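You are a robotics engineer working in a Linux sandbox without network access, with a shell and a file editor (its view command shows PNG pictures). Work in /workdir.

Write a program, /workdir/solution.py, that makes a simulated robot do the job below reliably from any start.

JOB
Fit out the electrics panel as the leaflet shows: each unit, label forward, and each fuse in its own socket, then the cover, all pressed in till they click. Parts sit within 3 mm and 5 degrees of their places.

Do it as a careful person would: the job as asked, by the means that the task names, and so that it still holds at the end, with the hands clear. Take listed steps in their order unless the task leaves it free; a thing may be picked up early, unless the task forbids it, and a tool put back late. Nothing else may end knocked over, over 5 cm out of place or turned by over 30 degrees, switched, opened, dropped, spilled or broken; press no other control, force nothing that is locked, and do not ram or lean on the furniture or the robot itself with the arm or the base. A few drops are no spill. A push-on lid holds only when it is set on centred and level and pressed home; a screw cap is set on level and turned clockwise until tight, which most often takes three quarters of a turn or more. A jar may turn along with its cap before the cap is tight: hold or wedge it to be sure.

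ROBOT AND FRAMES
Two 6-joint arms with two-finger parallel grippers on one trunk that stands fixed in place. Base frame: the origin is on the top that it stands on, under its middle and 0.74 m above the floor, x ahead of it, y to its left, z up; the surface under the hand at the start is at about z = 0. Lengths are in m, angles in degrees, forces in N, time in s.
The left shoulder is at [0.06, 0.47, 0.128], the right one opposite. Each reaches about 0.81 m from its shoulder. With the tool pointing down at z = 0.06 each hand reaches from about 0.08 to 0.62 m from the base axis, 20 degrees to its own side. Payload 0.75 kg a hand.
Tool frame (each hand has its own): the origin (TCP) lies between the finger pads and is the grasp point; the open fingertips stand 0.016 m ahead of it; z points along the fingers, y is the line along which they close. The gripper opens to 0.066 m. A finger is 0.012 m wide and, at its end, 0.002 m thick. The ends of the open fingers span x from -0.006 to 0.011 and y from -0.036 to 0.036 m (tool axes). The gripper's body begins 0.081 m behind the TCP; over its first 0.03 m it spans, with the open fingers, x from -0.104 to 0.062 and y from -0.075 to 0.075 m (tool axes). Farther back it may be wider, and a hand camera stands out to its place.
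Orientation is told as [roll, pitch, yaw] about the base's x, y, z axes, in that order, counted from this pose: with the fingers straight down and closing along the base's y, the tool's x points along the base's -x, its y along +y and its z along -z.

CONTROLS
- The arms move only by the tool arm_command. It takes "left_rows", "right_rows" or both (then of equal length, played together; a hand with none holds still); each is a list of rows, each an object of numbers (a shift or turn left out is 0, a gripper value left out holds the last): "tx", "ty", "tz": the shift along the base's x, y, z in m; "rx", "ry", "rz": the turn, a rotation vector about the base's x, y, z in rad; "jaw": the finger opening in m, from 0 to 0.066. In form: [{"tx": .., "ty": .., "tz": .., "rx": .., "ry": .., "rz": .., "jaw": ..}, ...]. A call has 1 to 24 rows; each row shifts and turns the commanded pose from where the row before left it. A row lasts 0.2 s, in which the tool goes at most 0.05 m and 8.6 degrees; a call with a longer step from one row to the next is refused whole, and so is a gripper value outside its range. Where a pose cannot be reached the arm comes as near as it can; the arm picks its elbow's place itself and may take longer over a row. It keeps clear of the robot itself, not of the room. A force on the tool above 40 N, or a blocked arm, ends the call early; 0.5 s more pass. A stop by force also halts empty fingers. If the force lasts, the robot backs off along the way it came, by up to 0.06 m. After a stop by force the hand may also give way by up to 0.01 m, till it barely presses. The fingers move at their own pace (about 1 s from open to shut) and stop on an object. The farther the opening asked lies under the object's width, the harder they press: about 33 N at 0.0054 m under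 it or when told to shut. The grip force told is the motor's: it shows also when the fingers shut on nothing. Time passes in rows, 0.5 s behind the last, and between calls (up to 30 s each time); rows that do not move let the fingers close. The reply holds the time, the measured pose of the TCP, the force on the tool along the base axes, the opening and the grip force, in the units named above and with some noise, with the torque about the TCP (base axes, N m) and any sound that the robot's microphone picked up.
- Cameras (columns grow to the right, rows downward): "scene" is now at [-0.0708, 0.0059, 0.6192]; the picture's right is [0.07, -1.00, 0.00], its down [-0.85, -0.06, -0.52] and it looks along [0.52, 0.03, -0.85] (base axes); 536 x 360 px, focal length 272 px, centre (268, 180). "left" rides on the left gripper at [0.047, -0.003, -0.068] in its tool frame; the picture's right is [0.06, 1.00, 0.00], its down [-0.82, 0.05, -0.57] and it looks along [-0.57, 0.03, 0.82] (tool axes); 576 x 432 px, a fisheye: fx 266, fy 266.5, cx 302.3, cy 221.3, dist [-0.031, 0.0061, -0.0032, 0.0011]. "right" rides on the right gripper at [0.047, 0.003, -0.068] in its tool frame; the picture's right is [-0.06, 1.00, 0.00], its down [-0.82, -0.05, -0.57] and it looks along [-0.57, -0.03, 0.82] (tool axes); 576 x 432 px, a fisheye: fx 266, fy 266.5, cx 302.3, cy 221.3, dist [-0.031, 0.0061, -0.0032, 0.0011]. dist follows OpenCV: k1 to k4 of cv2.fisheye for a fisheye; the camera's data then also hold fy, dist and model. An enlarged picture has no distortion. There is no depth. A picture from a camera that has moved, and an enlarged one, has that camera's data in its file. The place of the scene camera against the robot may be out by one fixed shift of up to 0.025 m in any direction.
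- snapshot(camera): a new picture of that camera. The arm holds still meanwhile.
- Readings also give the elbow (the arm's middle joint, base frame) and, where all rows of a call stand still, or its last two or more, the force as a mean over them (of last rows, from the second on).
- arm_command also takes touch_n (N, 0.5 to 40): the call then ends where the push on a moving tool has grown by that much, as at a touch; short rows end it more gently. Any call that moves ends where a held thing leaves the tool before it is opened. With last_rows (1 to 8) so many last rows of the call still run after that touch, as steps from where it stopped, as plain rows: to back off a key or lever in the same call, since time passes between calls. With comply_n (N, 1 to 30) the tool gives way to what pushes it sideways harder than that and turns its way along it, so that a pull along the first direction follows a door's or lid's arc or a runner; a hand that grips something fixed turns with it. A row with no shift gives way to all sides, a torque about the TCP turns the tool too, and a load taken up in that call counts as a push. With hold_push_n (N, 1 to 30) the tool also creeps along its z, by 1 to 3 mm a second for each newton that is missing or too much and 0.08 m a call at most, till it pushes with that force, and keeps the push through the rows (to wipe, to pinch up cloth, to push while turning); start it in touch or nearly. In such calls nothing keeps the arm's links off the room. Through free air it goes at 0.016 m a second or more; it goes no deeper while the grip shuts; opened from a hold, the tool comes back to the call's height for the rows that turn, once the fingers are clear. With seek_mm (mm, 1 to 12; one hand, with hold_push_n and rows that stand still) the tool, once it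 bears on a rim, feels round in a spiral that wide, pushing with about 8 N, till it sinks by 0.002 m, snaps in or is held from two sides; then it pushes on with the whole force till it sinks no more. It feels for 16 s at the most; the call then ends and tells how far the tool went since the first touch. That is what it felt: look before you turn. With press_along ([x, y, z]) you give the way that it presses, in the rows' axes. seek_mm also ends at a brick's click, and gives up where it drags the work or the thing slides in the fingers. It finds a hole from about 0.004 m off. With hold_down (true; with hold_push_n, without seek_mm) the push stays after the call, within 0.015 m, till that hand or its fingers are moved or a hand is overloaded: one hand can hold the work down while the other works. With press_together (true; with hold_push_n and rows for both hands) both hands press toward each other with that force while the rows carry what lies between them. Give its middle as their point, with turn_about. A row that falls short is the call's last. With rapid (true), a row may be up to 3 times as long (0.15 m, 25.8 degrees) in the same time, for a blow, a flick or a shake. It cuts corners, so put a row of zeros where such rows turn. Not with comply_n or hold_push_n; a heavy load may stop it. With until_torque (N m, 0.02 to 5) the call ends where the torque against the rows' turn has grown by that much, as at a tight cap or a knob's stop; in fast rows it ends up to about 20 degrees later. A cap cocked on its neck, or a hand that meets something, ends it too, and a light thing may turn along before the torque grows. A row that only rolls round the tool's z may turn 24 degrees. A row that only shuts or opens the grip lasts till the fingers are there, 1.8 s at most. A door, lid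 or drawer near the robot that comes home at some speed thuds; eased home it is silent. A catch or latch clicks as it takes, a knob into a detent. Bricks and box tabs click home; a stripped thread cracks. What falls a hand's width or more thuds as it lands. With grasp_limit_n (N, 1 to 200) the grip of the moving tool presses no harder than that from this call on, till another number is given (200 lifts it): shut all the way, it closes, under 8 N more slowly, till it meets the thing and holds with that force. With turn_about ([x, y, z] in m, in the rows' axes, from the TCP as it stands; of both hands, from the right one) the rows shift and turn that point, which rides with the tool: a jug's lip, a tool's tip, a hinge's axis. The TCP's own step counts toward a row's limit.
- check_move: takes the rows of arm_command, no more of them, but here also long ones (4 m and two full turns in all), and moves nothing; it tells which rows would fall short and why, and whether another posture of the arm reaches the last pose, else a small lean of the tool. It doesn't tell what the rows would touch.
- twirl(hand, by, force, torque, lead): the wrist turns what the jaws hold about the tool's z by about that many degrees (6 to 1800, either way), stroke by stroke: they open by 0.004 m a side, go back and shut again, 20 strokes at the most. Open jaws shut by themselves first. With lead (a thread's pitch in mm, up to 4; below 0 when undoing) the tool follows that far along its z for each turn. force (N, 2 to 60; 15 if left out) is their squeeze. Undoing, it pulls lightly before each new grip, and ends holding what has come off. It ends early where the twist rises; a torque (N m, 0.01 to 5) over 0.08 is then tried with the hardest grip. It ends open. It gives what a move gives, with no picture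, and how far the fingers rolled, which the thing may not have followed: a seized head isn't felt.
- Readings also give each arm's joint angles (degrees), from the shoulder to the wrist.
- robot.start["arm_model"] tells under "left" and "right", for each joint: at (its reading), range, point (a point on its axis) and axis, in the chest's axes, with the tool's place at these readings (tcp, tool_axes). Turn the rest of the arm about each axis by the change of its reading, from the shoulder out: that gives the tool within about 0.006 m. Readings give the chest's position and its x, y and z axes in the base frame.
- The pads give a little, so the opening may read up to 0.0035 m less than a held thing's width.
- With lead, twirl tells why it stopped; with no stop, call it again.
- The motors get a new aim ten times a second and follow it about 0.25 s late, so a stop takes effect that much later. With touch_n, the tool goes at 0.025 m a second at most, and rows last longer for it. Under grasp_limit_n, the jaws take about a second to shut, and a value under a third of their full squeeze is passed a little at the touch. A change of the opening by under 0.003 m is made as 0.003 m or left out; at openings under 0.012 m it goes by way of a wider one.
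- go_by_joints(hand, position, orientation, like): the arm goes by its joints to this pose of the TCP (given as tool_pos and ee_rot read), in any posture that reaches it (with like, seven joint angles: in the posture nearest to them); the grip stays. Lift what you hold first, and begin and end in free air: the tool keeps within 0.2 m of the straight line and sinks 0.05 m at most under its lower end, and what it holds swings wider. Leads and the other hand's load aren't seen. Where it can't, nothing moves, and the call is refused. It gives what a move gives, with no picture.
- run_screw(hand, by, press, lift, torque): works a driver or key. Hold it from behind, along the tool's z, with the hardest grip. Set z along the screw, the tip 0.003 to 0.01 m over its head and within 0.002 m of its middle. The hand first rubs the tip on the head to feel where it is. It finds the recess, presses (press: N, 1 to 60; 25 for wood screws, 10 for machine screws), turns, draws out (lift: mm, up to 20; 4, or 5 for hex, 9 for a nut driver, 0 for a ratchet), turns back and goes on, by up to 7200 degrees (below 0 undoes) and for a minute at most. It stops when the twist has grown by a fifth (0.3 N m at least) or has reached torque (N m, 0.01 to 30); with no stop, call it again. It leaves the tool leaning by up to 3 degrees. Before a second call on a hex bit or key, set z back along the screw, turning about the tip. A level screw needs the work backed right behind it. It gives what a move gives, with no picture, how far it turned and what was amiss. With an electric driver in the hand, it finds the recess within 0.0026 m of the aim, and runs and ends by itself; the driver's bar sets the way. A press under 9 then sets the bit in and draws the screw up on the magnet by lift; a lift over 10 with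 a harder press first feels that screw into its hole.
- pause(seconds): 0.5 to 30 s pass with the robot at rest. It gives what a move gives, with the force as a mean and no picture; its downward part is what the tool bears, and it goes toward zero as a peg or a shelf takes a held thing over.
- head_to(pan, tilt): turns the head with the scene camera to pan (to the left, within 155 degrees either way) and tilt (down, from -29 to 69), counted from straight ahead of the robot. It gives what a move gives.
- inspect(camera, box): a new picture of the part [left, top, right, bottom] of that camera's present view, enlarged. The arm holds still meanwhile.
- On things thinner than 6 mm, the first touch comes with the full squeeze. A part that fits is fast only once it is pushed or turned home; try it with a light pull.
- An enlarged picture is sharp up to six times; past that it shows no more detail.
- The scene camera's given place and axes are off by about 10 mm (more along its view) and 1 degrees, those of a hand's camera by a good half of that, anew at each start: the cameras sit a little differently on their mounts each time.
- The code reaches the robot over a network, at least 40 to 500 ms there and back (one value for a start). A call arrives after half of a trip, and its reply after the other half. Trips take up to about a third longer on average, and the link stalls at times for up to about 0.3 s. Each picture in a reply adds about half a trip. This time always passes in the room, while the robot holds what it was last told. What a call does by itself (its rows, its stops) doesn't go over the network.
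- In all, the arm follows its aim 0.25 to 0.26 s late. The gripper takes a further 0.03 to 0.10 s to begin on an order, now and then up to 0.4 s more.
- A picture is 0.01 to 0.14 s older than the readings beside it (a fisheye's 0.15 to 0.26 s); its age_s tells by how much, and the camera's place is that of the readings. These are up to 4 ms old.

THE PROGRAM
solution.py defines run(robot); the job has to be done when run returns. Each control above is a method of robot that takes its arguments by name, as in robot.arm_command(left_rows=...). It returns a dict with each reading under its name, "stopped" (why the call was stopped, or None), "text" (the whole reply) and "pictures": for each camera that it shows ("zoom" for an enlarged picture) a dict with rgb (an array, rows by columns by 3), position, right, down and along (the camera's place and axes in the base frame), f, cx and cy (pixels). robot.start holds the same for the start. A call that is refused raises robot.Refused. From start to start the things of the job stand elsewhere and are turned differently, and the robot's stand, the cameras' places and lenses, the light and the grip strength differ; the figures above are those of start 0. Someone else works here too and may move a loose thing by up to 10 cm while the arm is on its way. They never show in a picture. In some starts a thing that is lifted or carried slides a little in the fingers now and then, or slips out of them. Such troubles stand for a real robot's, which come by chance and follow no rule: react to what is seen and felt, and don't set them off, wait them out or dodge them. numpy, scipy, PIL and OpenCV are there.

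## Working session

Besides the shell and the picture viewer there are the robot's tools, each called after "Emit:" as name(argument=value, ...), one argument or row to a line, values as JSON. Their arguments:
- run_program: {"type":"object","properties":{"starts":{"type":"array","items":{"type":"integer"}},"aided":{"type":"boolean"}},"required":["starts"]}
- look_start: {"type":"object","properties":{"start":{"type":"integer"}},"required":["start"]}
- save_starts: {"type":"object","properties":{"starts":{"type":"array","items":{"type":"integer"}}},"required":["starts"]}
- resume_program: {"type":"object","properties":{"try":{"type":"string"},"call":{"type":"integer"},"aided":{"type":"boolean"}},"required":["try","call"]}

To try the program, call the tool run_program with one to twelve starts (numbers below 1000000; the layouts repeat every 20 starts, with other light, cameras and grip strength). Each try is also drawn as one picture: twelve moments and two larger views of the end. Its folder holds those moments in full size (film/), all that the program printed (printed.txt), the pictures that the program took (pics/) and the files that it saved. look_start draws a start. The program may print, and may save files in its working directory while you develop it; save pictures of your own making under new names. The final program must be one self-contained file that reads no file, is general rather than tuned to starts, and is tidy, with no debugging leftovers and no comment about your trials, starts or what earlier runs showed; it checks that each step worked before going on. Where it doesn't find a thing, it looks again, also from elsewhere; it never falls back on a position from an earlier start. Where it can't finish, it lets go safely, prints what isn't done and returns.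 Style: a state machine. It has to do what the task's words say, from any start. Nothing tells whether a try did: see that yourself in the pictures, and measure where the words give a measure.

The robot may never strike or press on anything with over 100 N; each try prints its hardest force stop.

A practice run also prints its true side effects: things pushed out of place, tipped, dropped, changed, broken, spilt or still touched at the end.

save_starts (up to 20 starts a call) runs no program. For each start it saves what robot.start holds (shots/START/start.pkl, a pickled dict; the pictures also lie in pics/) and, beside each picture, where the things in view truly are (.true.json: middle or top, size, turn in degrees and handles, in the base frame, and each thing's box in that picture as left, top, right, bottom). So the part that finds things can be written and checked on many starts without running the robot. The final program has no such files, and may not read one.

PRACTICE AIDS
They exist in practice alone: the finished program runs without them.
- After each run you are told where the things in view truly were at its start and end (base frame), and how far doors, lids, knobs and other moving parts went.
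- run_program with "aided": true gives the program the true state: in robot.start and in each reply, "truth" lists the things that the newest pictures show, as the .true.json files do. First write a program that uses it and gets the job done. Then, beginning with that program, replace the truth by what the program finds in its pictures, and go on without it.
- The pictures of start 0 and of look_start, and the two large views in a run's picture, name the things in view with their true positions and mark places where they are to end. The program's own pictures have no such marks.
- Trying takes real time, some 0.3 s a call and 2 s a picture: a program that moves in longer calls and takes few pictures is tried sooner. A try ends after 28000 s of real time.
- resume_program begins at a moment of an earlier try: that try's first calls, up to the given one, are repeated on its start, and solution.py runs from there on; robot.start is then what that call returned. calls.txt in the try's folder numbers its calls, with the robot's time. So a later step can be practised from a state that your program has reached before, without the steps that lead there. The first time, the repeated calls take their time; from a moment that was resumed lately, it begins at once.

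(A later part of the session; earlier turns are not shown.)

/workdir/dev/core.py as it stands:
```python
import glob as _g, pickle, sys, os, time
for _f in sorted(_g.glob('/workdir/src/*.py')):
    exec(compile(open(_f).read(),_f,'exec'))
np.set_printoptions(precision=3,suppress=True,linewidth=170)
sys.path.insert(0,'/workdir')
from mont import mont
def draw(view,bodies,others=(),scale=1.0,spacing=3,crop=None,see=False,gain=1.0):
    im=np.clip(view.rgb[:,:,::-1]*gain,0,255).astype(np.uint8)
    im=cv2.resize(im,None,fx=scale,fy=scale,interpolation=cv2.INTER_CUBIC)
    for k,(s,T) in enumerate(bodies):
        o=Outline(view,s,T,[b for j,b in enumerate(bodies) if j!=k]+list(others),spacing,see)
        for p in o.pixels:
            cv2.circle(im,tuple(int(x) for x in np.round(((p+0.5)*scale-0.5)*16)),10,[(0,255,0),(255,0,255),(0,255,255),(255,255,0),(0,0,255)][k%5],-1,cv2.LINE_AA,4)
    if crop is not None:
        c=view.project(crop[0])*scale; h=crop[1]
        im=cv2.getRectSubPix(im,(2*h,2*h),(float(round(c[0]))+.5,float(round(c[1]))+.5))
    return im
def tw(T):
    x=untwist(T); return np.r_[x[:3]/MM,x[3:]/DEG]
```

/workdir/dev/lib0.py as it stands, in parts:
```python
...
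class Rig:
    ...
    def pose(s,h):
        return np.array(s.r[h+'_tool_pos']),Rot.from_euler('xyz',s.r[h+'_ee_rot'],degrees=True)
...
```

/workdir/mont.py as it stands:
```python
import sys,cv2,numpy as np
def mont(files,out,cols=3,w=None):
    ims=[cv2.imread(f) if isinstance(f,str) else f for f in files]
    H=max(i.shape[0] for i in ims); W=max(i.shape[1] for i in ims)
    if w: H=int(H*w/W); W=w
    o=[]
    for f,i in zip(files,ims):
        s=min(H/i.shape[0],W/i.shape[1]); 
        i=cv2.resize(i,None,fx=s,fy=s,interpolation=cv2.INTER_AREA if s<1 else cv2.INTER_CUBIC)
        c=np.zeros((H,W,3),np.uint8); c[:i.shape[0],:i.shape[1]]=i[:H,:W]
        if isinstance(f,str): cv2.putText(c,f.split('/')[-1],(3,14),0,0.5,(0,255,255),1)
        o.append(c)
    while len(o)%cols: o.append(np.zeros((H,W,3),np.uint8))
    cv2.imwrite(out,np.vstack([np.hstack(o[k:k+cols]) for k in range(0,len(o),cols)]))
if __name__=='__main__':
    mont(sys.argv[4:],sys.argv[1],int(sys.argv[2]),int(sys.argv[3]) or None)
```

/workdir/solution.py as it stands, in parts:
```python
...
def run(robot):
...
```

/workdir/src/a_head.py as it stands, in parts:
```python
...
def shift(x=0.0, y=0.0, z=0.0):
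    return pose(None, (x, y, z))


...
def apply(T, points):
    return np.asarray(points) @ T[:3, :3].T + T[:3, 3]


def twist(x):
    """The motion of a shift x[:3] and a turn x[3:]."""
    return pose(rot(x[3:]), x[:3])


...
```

View /workdir/tmp/m.png

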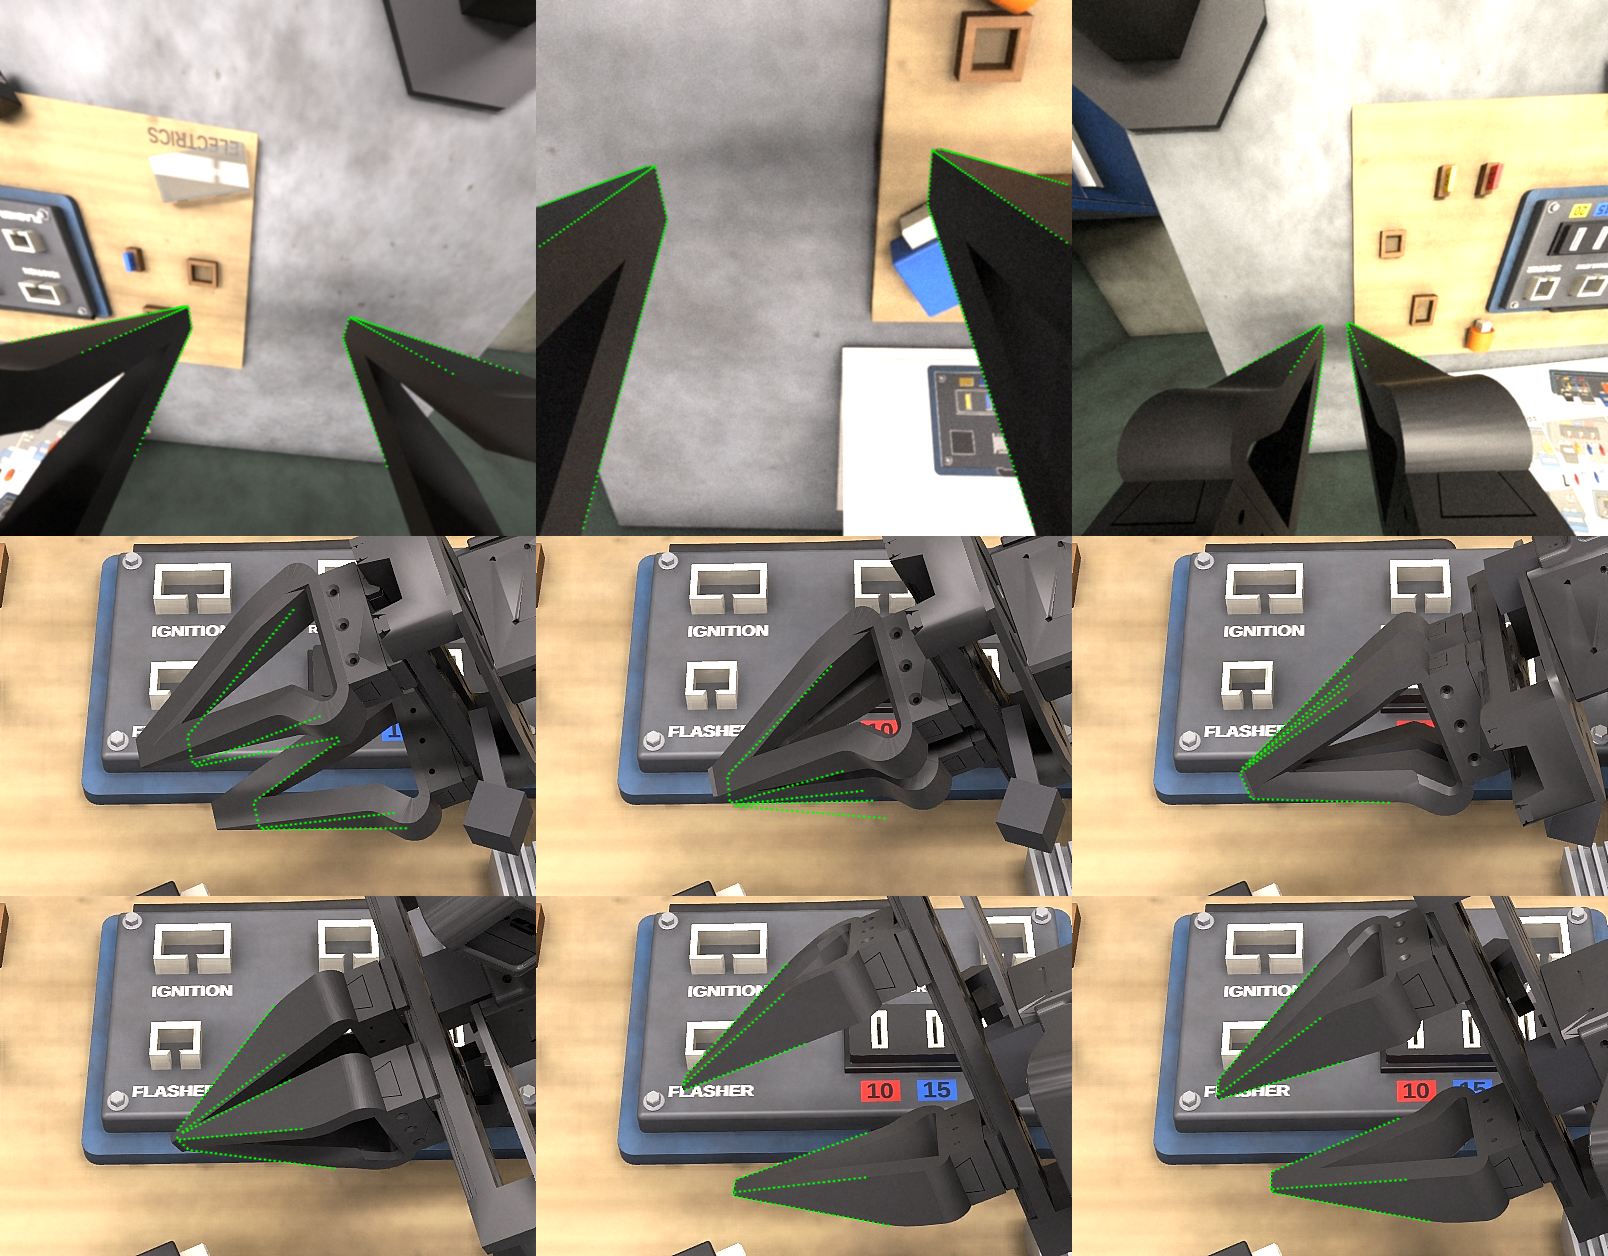

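```bash
cd /workdir; cat > dev/t5.py <<'EOF'
import sys; sys.path.insert(0,'/workdir/dev')
from core import *
P,D=pickle.load(open('tmp/panel.pkl','rb'))
def toolT(r,h): return pose(Rotation.from_euler('xyz',r[h+'_ee_rot'],degrees=True).as_matrix()@np.diag([-1.,1,-1]),r[h+'_tool_pos'])
def chain(s,q):
    T=shift(0.06,-0.47*s,0.128); F=[]
    for ax,sg,off,a in zip((EZ,EY,EY,EZ,EY,EZ),(s,1,1,s,1,s),((0,0,0),(0,0,0),(0.06,0,0.3),(0,0,0.2),(0,0,0.1),(0,0,0.105)),q):
        T=T@pose(rot(ax*sg*a),off); F.append((T,T[:3,:3]@ax*sg))
    return T@shift(0,0,0.0947),F
def grav(s,q):
    T,F=chain(s,q)
    pts=[(1,apply(F[1][0],(0.02,0,0.2)),0.8),(2,apply(F[2][0],(0,0,0.1)),0.32),(3,apply(F[3][0],(0,0,0.05)),0.41),(4,apply(F[4][0],(0,0,0.05)),0.12),(5,apply(T,(-0.012,0,-0.1)),0.6)]
    return np.array([sum(np.cross(p-F[j][0][:3,3],(0,0,-9.81*m))@F[j][1] for k,p,m in pts if k>=j) for j in range(6)])
for run in('005_start0','005_start2'):
  for h,s in(('left',-1),('right',1)):
    E=[d for d in D if d[0]==run and d[1]==h]
    Q=[];G=[];Y=[];S=[]
    for _,_,r,cmd,told,true in E:
        q=np.delete(r[h+'_joint angles'],2)*DEG; Tt=toolT(r,h)
        M=inv(Tt)@told
        Q.append((q,Tt,M,true)); G.append(grav(s,q))
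    if run.endswith('0'): print('fk err',np.mean([tw(inv(chain(s,q)[0])@Tt) for q,Tt,_,_ in Q],0))
    def res(x,mode):
        R=[]
        for (q,Tt,M,true),g in zip(Q,G):
            dq=x[:6]*DEG
            if mode>0: dq=dq+x[12:18]*DEG*g
            if mode>1: dq=dq+x[18:24]*DEG*np.tanh(g/0.02)
            T=Tt@inv(chain(s,q)[0])@chain(s,q+dq)[0]@M@twist(x[6:12]*[MM,MM,MM,DEG,DEG,DEG])
            R.append(tw(inv(T)@true)*[1,1,1,3,3,3])
        return np.r_[np.ravel(R),x[:6]/3,x[6:12]/[3,3,7,.5,.5,.5],x[12:]/3]
    for mode in (0,1,2):
        o=least_squares(res,np.zeros(24),args=(mode,),loss='soft_l1')
        r=o.fun[:len(Q)*6].reshape(-1,6)/[1,1,1,3,3,3]
        print(run,h,mode,'mad',np.median(np.abs(r),0)*1.48,'off',o.x[:6].round(1),'mount',o.x[6:12].round(1),'flex',o.x[12:18].round(1),'play',o.x[18:].round(1))
    if h=='left':print(np.c_[r,G].round(2))
EOF
python3 dev/t5.py
```

```text
fk err [ 0.116  0.056 -0.141 -0.001 -0.014 -0.083]
005_start0 left 0 mad [0.238 0.325 0.33  0.054 0.081 0.033] off [ 0.1 -0.5  0.6  0.3 -1.4  3.6] mount [ 0.4  1.4  3.7  0.1 -0.2 -0.3] flex [0. 0. 0. 0. 0. 0.] play [0. 0. 0. 0. 0. 0.]
005_start0 left 1 mad [0.185 0.318 0.233 0.088 0.082 0.043] off [ 0.1 -0.8  0.8  0.3 -1.4  3.6] mount [ 0.3  1.3  4.   0.1 -0.2 -0.3] flex [-0.   0.  -0.   0.2 -0.1 -0. ] play [0. 0. 0. 0. 0. 0.]
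005_start0 left 2 mad [0.23  0.293 0.251 0.084 0.065 0.044] off [ 0.1 -0.4  0.5  0.3 -1.4  3.6] mount [ 0.3  1.3  4.   0.1 -0.2 -0.3] flex [ 0.   0.  -0.1 -0.1 -0.5  0. ] play [ 0.  -0.4  0.5  0.   0.1 -0. ]
[[ 0.03 -0.1  -0.23 -0.02 -0.01  0.    0.    7.34  3.47  0.05  0.04  0.  ]
 [ 0.99  0.03  0.26  0.04 -0.17 -0.03  0.    8.16  3.3  -0.16 -0.12  0.  ]
 [-0.1  -0.46 -0.12 -0.12  0.05  0.02  0.    6.73  3.45  0.2   0.08 -0.  ]
 [ 0.09  0.39  0.07  0.02 -0.03 -0.02  0.    8.72  3.2   0.05 -0.06 -0.  ]
 [ 0.05 -0.    0.13 -0.01  0.01 -0.03  0.    6.88  3.48 -0.07  0.11  0.01]
 [-0.17  0.1   0.17  0.03  0.08  0.07  0.    6.83  3.58 -0.19  0.24  0.01]
 [-0.2  -0.19 -0.03 -0.06  0.04 -0.03  0.    6.78  3.34 -0.14 -0.07  0.01]
 [-0.52  0.25  0.17  0.18  0.13  0.05  0.    7.18  3.43  0.    0.01 -0.  ]
 [-0.3   0.2   0.04  0.05 -0.    0.08  0.    6.9   3.51 -0.07  0.11  0.  ]
 [-0.16 -0.18 -0.   -0.06  0.04  0.    0.    6.78  3.46  0.14  0.05  0.  ]
 [-0.09  0.14  0.19  0.07 -0.04 -0.    0.    7.25  3.3   0.09 -0.14  0.  ]
 [-0.26 -0.23 -0.19 -0.06  0.06  0.01  0.    6.9   3.43  0.14  0.03  0.  ]
 [ 0.06  0.27 -0.27 -0.04  0.02 -0.06  0.    5.21  3.38  0.13  0.06  0.  ]
 [ 1.39 -0.56 -0.21 -0.12 -0.22 -0.14  0.    4.75  3.4  -0.09  0.1   0.  ]
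 [-0.02  0.42  0.08  0.14 -0.09 -0.03  0.    3.27  3.41  0.    0.14  0.  ]]
fk err [ 0.165 -0.081 -0.131  0.003 -0.041  0.03 ]
005_start0 right 0 mad [0.388 0.212 0.255 0.062 0.039 0.042] off [ 0.4  0.4 -0.4 -1.9  0.3 -1.6] mount [ 1.1  1.5 -0.3  0.   0.2  0.1] flex [0. 0. 0. 0. 0. 0.] play [0. 0. 0. 0. 0. 0.]
005_start0 right 1 mad [0.35  0.263 0.21  0.072 0.055 0.054] off [ 0.4  0.6  0.1 -1.9  0.2 -1.6] mount [ 1.   1.8 -0.7  0.   0.2  0.1] flex [-0.  -0.  -0.1 -0.5 -0.1  0. ] play [0. 0. 0. 0. 0. 0.]
005_start0 right 2 mad [0.347 0.261 0.191 0.075 0.051 0.064] off [ 0.4  0.3  0.1 -1.9  0.2 -1.6] mount [ 1.   1.8 -0.7  0.   0.2  0.1] flex [ 0.  -0.  -0.1 -0.5  0.   0. ] play [ 0.   0.3  0.1 -0.  -0.   0. ]
005_start2 left 0 mad [0.424 0.433 0.177 0.074 0.068 0.098] off [-0.4 -0.  -0.2 -0.1  0.9  0.7] mount [ 4.   2.7 -5.2 -0.  -0.3 -0.3] flex [0. 0. 0. 0. 0. 0.] play [0. 0. 0. 0. 0. 0.]
005_start2 left 1 mad [0.345 0.444 0.186 0.075 0.063 0.095] off [-0.4  0.1  0.5 -0.1  0.8  0.7] mount [ 4.   2.8 -5.4 -0.  -0.3 -0.3] flex [-0.  -0.  -0.2 -0.4  0.1  0.1] play [0. 0. 0. 0. 0. 0.]
005_start2 left 2 mad [0.321 0.42  0.174 0.082 0.091 0.078] off [-0.4  0.1  0.3 -0.1  0.8  0.7] mount [ 4.   2.7 -5.4 -0.  -0.2 -0.3] flex [-0.  -0.  -0.2 -0.4  0.4  0. ] play [-0.   0.1  0.3 -0.  -0.   0.2]
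[[-0.7   0.41  0.08  0.07  0.09  0.08  0.    6.78  3.48  0.06  0.04  0.  ]
 [-0.78 -0.13 -0.14 -0.03  0.3  -0.04  0.    7.56  3.31 -0.16 -0.12  0.  ]
 [ 0.53 -0.3  -0.05 -0.02 -0.15 -0.06  0.    6.36  3.4   0.21  0.05 -0.  ]
 [-0.22 -0.17  0.04 -0.06  0.02  0.04  0.    8.67  3.16  0.04 -0.12 -0.  ]
 [ 0.15  0.28 -0.03  0.07 -0.09 -0.05  0.    6.8   3.44 -0.06  0.06  0.  ]
 [-0.14  0.15  0.21  0.05 -0.05 -0.12  0.    6.73  3.56 -0.16  0.22  0.01]
 [ 0.05  0.18 -0.09  0.11 -0.06 -0.04  0.    6.46  3.3  -0.1  -0.07  0.  ]
 [-0.01  0.37 -0.2  -0.04  0.04  0.09  0.    6.79  3.4   0.06 -0.    0.  ]
 [-0.21  0.32 -0.09  0.06 -0.04  0.    0.    6.78  3.45 -0.06  0.06  0.  ]
 [-0.22 -0.24  0.13  0.05  0.06  0.02  0.    6.66  3.42  0.09  0.03 -0.  ]
 [-0.16  0.08 -0.38 -0.09  0.    0.07  0.    6.72  3.33  0.07 -0.09  0.  ]
 [-0.38  0.14  0.03  0.04  0.06  0.01  0.    6.71  3.41  0.09  0.02 -0.  ]
 [ 0.47  0.67  0.13  0.04 -0.    0.01  0.    4.95  3.35  0.08  0.04 -0.  ]
 [ 1.24 -0.82  0.12 -0.12 -0.06 -0.07  0.    4.44  3.34 -0.07  0.06  0.  ]
 [ 1.85 -1.08  0.12 -0.16 -0.16 -0.07  0.    3.25  3.37 -0.    0.09  0.  ]]
005_start2 right 0 mad [1.21  2.572 0.736 0.169 0.343 0.171] off [-1.4  1.6 -1.8  0.5  3.4 -6.3] mount [ 1.9  3.   2.5  0.1 -0.  -0.2] flex [0. 0. 0. 0. 0. 0.] play [0. 0. 0. 0. 0. 0.]
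005_start2 right 1 mad [1.231 1.77  0.645 0.121 0.422 0.26 ] off [-1.4  2.3 -0.6  0.5  3.2 -6.3] mount [ 1.9  3.5  1.4  0.1 -0.1 -0.2] flex [ 0.  -0.1 -0.3 -1.  -0.2 -0.1] play [0. 0. 0. 0. 0. 0.]
005_start2 right 2 mad [1.25  1.762 0.763 0.176 0.324 0.267] off [-1.4  1.1 -0.4  0.5  3.2 -6.3] mount [ 1.9  3.6  1.3  0.1 -0.1 -0.2] flex [-0.  -0.1 -0.2 -0.5  0.1 -0. ] play [-0.   1.1 -0.4 -0.1 -0.1 -0.5]
```

```bash
cd /workdir; ls; ls src dev runs tmp | head -120; cat src/a_head.py
```

```text
dev
mont.py
pics
runs
shots
solution.py
src
start0
tmp
dev:
__pycache__
ba.py
core.py
lib0.py
panelfit.py
t1.py
t2.py
t3.py
t4.py
t5.py

runs:
002_start0
003_start0
004_start0
005_start0
005_start2
006_start0
006_start1
006_start10
006_start13
006_start3
006_start4
006_start5
006_start7
007_start0

src:
a_head.py
b_shape.py
d_vision.py

tmp:
a.png
b.png
m.png
m2.png
o.txt
panel.pkl
sc0.png
sc18.png
sc9.png
"""Fits out the electrics panel: four units, three fuses and the fuse cover.

Cameras and parts are located by fitting solid models to the edges in enlarged pictures. The world
frame is that of the panel: origin on the table under its middle, x away from its labelled front.
"""
import itertools

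import cv2
import numpy as np
from scipy.optimize import least_squares
from scipy.spatial import ConvexHull
from scipy.spatial.transform import Rotation

MM = 0.001
DEG = np.pi / 180
EX, EY, EZ = np.eye(3)


# ---------------------------------------------------------------- rigid motions

def unit(v):
    v = np.asarray(v, float)
    return v / np.maximum(np.linalg.norm(v, axis=-1, keepdims=True), 1e-12)


def rot(vector):
    return cv2.Rodrigues(np.asarray(vector, float).reshape(3, 1))[0]


def rotvec(matrix):
    return Rotation.from_matrix(matrix[:3, :3]).as_rotvec()


def pose(rotation=None, place=(0, 0, 0)):
    T = np.eye(4)
    if rotation is not None:
        T[:3, :3] = rotation
    T[:3, 3] = place
    return T


def shift(x=0.0, y=0.0, z=0.0):
    return pose(None, (x, y, z))


def turn(axis, degrees):
    return pose(rot(np.asarray(axis) * degrees * DEG))


def inv(T):
    return pose(T[:3, :3].T, -T[:3, :3].T @ T[:3, 3])


def apply(T, points):
    return np.asarray(points) @ T[:3, :3].T + T[:3, 3]


def twist(x):
    """The motion of a shift x[:3] and a turn x[3:]."""
    return pose(rot(x[3:]), x[:3])


def untwist(T):
    return np.r_[T[:3, 3], rotvec(T)]


def gap(A, B):
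    """Distance (m) and angle (degrees) between two poses."""
    return np.linalg.norm(A[:3, 3] - B[:3, 3]), np.linalg.norm(rotvec(inv(A) @ B)) / DEG


def angle(a, b):
    return np.arccos(np.clip(unit(a) @ unit(b), -1, 1)) / DEG


def weights(shift_mm, turn_deg):
    """Information matrix of a pose known to these tolerances (one number or one for each axis)."""
    sigma = np.r_[np.broadcast_to(shift_mm, 3) * MM, np.broadcast_to(turn_deg, 3) * DEG]
    return np.diag(sigma ** -2.0)


def adjoint(T):
    """Takes a small motion told in frame T to the same motion told in T's parent frame."""
    R, p = T[:3, :3], T[:3, 3]
    A = np.zeros((6, 6))
    A[:3, :3] = A[3:, 3:] = R
    A[:3, 3:] = np.cross(p, R.T).T
    return A
```

```bash
cd /workdir; cat src/b_shape.py; cat src/d_vision.py
```

```text
# ---------------------------------------------------------------- solid models

class Solid:
    """A convex piece of a model: the hull of its corners (mm), in one colour."""

    def __init__(self, corners, colour, trust=1.0):
        self.corners = np.asarray(corners, float) * MM
        self.colour, self.trust = np.asarray(colour, float), trust
        hull = ConvexHull(self.corners)
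        _, first, face = np.unique(np.round(hull.equations, 6) + 0.0, axis=0, return_index=True, return_inverse=True)
        self.planes = hull.equations[first]
        face = face.ravel()
        self.edges = []
        for i, around in enumerate(hull.neighbors):
            for k, j in enumerate(around):
                if i < j and face[i] != face[j]:
                    a, b = self.corners[np.delete(hull.simplices[i], k)]
                    self.edges.append(np.r_[a, b, self.planes[face[i], :3], self.planes[face[j], :3], trust])


def prism(outline, z0, z1, colour, trust=1.0):
    return Solid([(x, y, z) for x, y in outline for z in (z0, z1)], colour, trust)


def box(x0, x1, y0, y1, z0, z1, colour, trust=1.0):
    return prism(itertools.product((x0, x1), (y0, y1)), z0, z1, colour, trust)


def rounded(x, y, half_x, half_y, radius, steps=4):
    """Outline of a rectangle with round corners, or of a circle."""
    points = []
    for quarter, (sx, sy) in enumerate(((1, 1), (-1, 1), (-1, -1), (1, -1))):
        for a in (quarter + np.linspace(0, 1, steps + 1)) * np.pi / 2:
            points.append((x + sx * (half_x - radius) + radius * np.cos(a),
                           y + sy * (half_y - radius) + radius * np.sin(a)))
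    return np.unique(np.round(points, 9), axis=0)


class Shape:
    """A rigid body made of solids. Edges of solids with no trust only hide others."""

    def __init__(self, solids):
        self.solids = solids
        self.planes = np.vstack([s.planes for s in solids]).astype(np.float32)
        counts = [len(s.planes) for s in solids]
        self.first = np.cumsum([0] + counts[:-1])
        self.owner = np.repeat(np.arange(len(solids)), counts)
        self.colours = np.array([s.colour for s in solids])
        self.corners = np.vstack([s.corners for s in solids])
        self.low, self.high = self.corners.min(0), self.corners.max(0)
        self.edges = np.array([e for s in solids for e in s.edges if s.trust > 0]).reshape(-1, 13)

    def cast(self, origin, rays):
        """For rays from one origin: the distance to the first hit (inf if none) and the plane hit."""
        depth, plane = np.full(len(rays), np.inf), np.zeros(len(rays), int)
        with np.errstate(divide="ignore", invalid="ignore"):
            a, b = (self.low - 1e-5 - origin) / rays, (self.high + 1e-5 - origin) / rays
            near = np.flatnonzero(np.minimum(a, b).max(1) <= np.maximum(a, b).min(1))
            if len(near) == 0:
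                return depth, plane
            height = self.planes[:, :3] @ origin.astype(np.float32) + self.planes[:, 3]
            slope = self.planes[:, :3] @ rays[near].T.astype(np.float32)
            t = -height[:, None] / slope
        entering = np.where(slope < 0, t, -np.inf)
        enter = np.maximum.reduceat(entering, self.first)
        leave = np.minimum.reduceat(np.where(slope > 0, t, np.inf), self.first)
        enter = np.where((enter <= leave) & (enter > 0), enter, np.inf)
        solid, column = enter.argmin(0), np.arange(len(near))
        depth[near] = enter[solid, column]
        plane[near] = np.where(self.owner[:, None] == solid, entering, -np.inf).argmax(0)
        return depth, plane

    def distance(self, points):
        """About how far each point lies outside the body; negative inside."""
        return np.maximum.reduceat(self.planes[:, :3] @ points.T.astype(np.float32) + self.planes[:, 3:], self.first).min(0)


def trace(bodies, origin, rays):
    """Casts rays at (shape, pose) pairs. Gives the distance, body, colour and normal of each first hit."""
    depth, which = np.full(len(rays), np.inf), np.full(len(rays), -1)
    colour, normal = np.zeros((len(rays), 3)), np.zeros((len(rays), 3))
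    for k, (shape, T) in enumerate(bodies):
        R = T[:3, :3]
        d, plane = shape.cast((origin - T[:3, 3]) @ R, rays @ R)
        hit = d < depth
        plane = plane[hit]
        depth[hit], which[hit] = d[hit], k
        colour[hit] = shape.colours[shape.owner[plane]]
        normal[hit] = shape.planes[plane, :3] @ R.T
    return depth, which, colour, normal


# ---------------------------------------------------------------- fitting models to pictures

class View:
    """An enlarged picture. T is the camera's pose in the world, told is what the robot read for it."""

    def __init__(self, picture):
        self.rgb = picture["rgb"].astype(np.float32)
        self.f, self.centre = float(picture["f"]), np.array([picture["cx"], picture["cy"]]) - 0.5
        self.size = np.array(self.rgb.shape[1::-1])
        u, _, vt = np.linalg.svd(np.array([picture["right"], picture["down"], picture["along"]]).T)
        self.told = pose(u @ vt, picture["position"])
        self.T = self.told.copy()
        self.smooth = cv2.GaussianBlur(self.rgb, (0, 0), 0.7)
        self.maps = {}

    def project(self, points):
        c = apply(inv(self.T), points)
        return self.centre + self.f * c[..., :2] / np.maximum(c[..., 2:], 1e-4)

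    def rays(self, pixels):
        flat = (np.asarray(pixels, float) - self.centre) / self.f
        return unit(np.concatenate([flat, np.ones(flat.shape[:-1] + (1,))], -1)) @ self.T[:3, :3].T

    def holds(self, pixels, margin=0):
        return ((pixels >= margin) & (pixels <= self.size - 1 - margin)).all(-1)

    def sample(self, pixels):
        pixels = pixels.astype(np.float32)
        return cv2.remap(self.smooth, pixels[..., 0], pixels[..., 1], cv2.INTER_LINEAR, borderMode=cv2.BORDER_REPLICATE)

    def direction_maps(self, step):
        """For eight directions, how well an edge of that normal shows near each pixel of the picture shrunk by step."""
        if step not in self.maps:
            gx, gy = (cv2.Sobel(self.smooth, cv2.CV_32F, *d) / 8 for d in ((1, 0), (0, 1)))
            xx, yy, xy = (gx * gx).mean(2), (gy * gy).mean(2), (gx * gy).mean(2)
            size = np.hypot(xx - yy, 2 * xy) + 1e-6
            strength = size / (size + 9.0)
            maps = []
            for a in np.arange(8) * np.pi / 4:
                m = strength * np.maximum((np.cos(a) * (xx - yy) + np.sin(a) * 2 * xy) / size, 0) ** 2
                m = cv2.dilate(m.astype(np.float32), np.ones((step + 1, step + 1), np.uint8), anchor=(step // 2, step // 2))
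                m = cv2.GaussianBlur(m[::step, ::step], (0, 0), 0.6)
                maps.append(m - 0.7 * cv2.GaussianBlur(m, (0, 0), 4))
            self.maps[step] = np.array(maps)
        return self.maps[step]


def lit(colour, normal):
    """The look of a face under light from above."""
    return colour * (0.62 + 0.38 * normal[:, 2:])


class Outline:
    """Points on those edges of a body that a view should show, with the colours expected on both sides."""

    def __init__(self, view, shape, T, others, spacing, see_through=False):
        eye = view.T[:3, 3]
        e = shape.edges
        towards = apply(inv(T), eye) - (e[:, :3] + e[:, 3:6]) / 2
        front_a, front_b = (towards * e[:, 6:9]).sum(1) > 0, (towards * e[:, 9:12]).sum(1) > 0
        crease = (e[:, 6:9] * e[:, 9:12]).sum(1) < 0.85
        chosen = np.flatnonzero((front_a != front_b) | (front_a & crease) | (see_through & crease))
        a, b = e[chosen, :3], e[chosen, 3:6]
        length = np.linalg.norm(view.project(apply(T, a)) - view.project(apply(T, b)), axis=1)
        dither = (np.arange(len(a)) * 0.618) % 1
        count = np.minimum(length / spacing + dither, 1500 / spacing).astype(int)
        row = np.repeat(np.arange(len(a)), count)
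        part = (np.arange(len(row)) - np.repeat(np.cumsum(count) - count, count) + 0.5) / count[row]
        local = a[row] + part[:, None] * (b - a)[row]
        points = apply(T, local)
        pixels = view.project(points)
        keep = view.holds(pixels, 3) & ((points - eye) @ view.T[:3, 2] > 0.02)
        row, local, points, pixels = row[keep], local[keep], points[keep], pixels[keep]
        tangent = unit(view.project(apply(T, local + 1e-4 * unit(b - a)[row])) - pixels)
        normal = tangent[:, ::-1] * (1, -1)
        n = len(row)
        rays = view.rays(np.vstack([pixels - 0.25 * normal, pixels + 0.25 * normal]))
        depth, which, colour, facing = trace(([] if see_through else [(shape, T)]) + list(others), eye, rays)
        distance = np.linalg.norm(points - eye, axis=1)
        slack = 0.0004 + 2.0 * distance / view.f
        keep = np.minimum(depth[:n], depth[n:]) > distance - slack
        look = lit(colour, facing)
        self.unobstructed = keep.mean() if n else 0.0
        if see_through:
            look[:] = 0
        else:
            keep &= (np.abs(colour[:n] - colour[n:]).max(1) > 1) | ((facing[:n] * facing[n:]).sum(1) < 0.85)
        self.local, self.pixels, self.normal = local[keep], pixels[keep], normal[keep]
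        self.edge = chosen[row[keep]]
        self.trust = e[self.edge, 12]
        self.sides = np.stack([look[:n], look[n:]], 1)[keep]
        self.known = ((which[:n] >= 0) & (which[n:] >= 0))[keep]
        self.view = view

    def measure(self, reach, width=1.5):
        """Looks along each normal for the four likeliest edges: their offsets (px) and how well they fit."""
        steps = np.arange(-reach - 2, reach + 3)
        line = self.pixels[:, None] + steps[:, None] * self.normal[:, None]
        tangent = self.normal[:, None, ::-1] * (1, -1)
        profile = sum(self.view.sample(line + k * tangent) for k in (-width, 0, width)) / 3
        slope = profile[:, 2:] - profile[:, :-2]
        expected = self.sides[:, 1] - self.sides[:, 0]
        contrast = np.linalg.norm(expected, axis=1)
        size = np.linalg.norm(slope, axis=2) + 1e-6
        agree = (slope * unit(expected)[:, None]).sum(2) / size
        sure = (np.clip((contrast - 25) / 50, 0, 1) * self.known)[:, None]
        level = (4.0 + 0.09 * contrast * self.known)[:, None]
        left, mid, right = size[:, :-2], size[:, 1:-1], size[:, 2:]
        fits = mid ** 2 / (mid ** 2 + level ** 2) * (1 - sure + sure * np.clip(0.3 + agree[:, 1:-1], 0, 1))
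        fits *= (mid >= left) & (mid > right)
        offset = steps[2:-2] + 0.5 * (left - right) / np.minimum(left - 2 * mid + right, -1e-6)
        best = np.argsort(-fits * np.exp(-0.5 * (steps[2:-2] / reach) ** 2), axis=1)[:, :4]
        self.fits = np.take_along_axis(fits, best, 1)
        self.offsets = np.where(self.fits > 0, np.take_along_axis(offset, best, 1), 0)

    def residuals(self, T, blur):
        """Distance to the edge that each point most likely belongs to, and the weight of that match."""
        moved = ((self.view.project(apply(T, self.local)) - self.pixels) * self.normal).sum(1)
        error = self.offsets - moved[:, None]
        likely = self.fits * np.exp(-0.5 * (error / blur) ** 2)
        total = likely.sum(1)
        return (likely * error).sum(1) / (total + 1e-9), self.trust * total / (total + 0.2), likely.max(1)

    def jacobian(self, T):
        """Motion (px) of each point along its normal for small motions of the body in its own frame."""
        M = inv(self.view.T) @ T
        c = apply(M, self.local)
        g = np.c_[self.normal, -(self.normal * c[:, :2]).sum(1) / c[:, 2]] * (self.view.f / c[:, 2:]) @ M[:3, :3]
        return np.c_[g, np.cross(self.local, g)]


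class Fit:
    """A fitted pose, the share of its edges that were found and the information that they gave."""

    def __init__(self, T, score=0.0, count=0, info=None):
        self.T, self.score, self.count = T, score, count
        self.info = np.zeros((6, 6)) if info is None else info


def fit_pose(views, shape, T, others=(), prior=None, reaches=(8, 3), spacing=4.0, see_through=False):
    """Moves a body till its edges lie on those in the views. prior is (pose, information in the body's frame)."""
    centre, stiffness = prior or (T, weights(20, 20))
    result = Fit(T)
    for reach in reaches:
        outlines = [Outline(v, shape, T, others, spacing, see_through) for v in views]
        outlines = [o for o in outlines if len(o.pixels) >= 6]
        if not outlines:
            return Fit(T)
        for o in outlines:
            o.measure(reach, 4.0 if see_through else 1.5)
        for blur in np.geomspace(max(reach / 2, 1.0), max(reach / 6, 0.9), 6):
            info, pull, found = np.zeros((6, 6)), np.zeros(6), []
            for o in outlines:
                error, weight, match = o.residuals(T, blur)
                weight = weight / (blur ** 2 * max(1.0, weight.sum() / 60))
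                J = o.jacobian(T)
                info += J.T @ (J * weight[:, None])
                pull += J.T @ (error * weight)
                found.append((match @ o.trust, o.trust.sum()))
            T = T @ twist(np.linalg.solve(info + stiffness, pull + stiffness @ untwist(inv(T) @ centre)))
        matched, count = np.sum(found, 0)
        result = Fit(T, matched / count, count, info)
    return result


def slide(view, outline, reach, step):
    """Slides an outline over the picture. Gives the map of how well it matches, with no shift at its middle."""
    maps = view.direction_maps(step)
    r = int(np.ceil(reach / step))
    maps = np.pad(maps, ((0, 0), (r + 1, r + 1), (r + 1, r + 1)))
    windows = np.lib.stride_tricks.sliding_window_view(maps, (2 * r + 1, 2 * r + 1), (1, 2))
    direction = np.round(np.arctan2(outline.normal[:, 1], outline.normal[:, 0]) / (np.pi / 8)).astype(int) % 8
    u, v = (np.round(outline.pixels / step).astype(int) + 1).T
    return np.tensordot(outline.trust / outline.trust.sum(), windows[direction, v, u], 1)


def best_shifts(scores, step, count):
    """The highest peaks of a map made by slide, as (score, shift in px)."""
    scores = scores.astype(np.float32)
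    v, u = np.nonzero(scores >= cv2.dilate(scores, np.ones((5, 5), np.uint8)))
    order = np.argsort(-scores[v, u])[:count]
    return [(scores[v[k], u[k]], (np.array([u[k], v[k]]) - len(scores) // 2) * step) for k in order]


def swing(view, pixel, offset):
    """The turn of the world about the camera that takes what shows at a pixel to pixel + offset."""
    a, b = view.rays([pixel, pixel + offset])
    R, eye = rot(np.cross(a, b)), view.T[:3, 3]
    return pose(R, eye - R @ eye)
```

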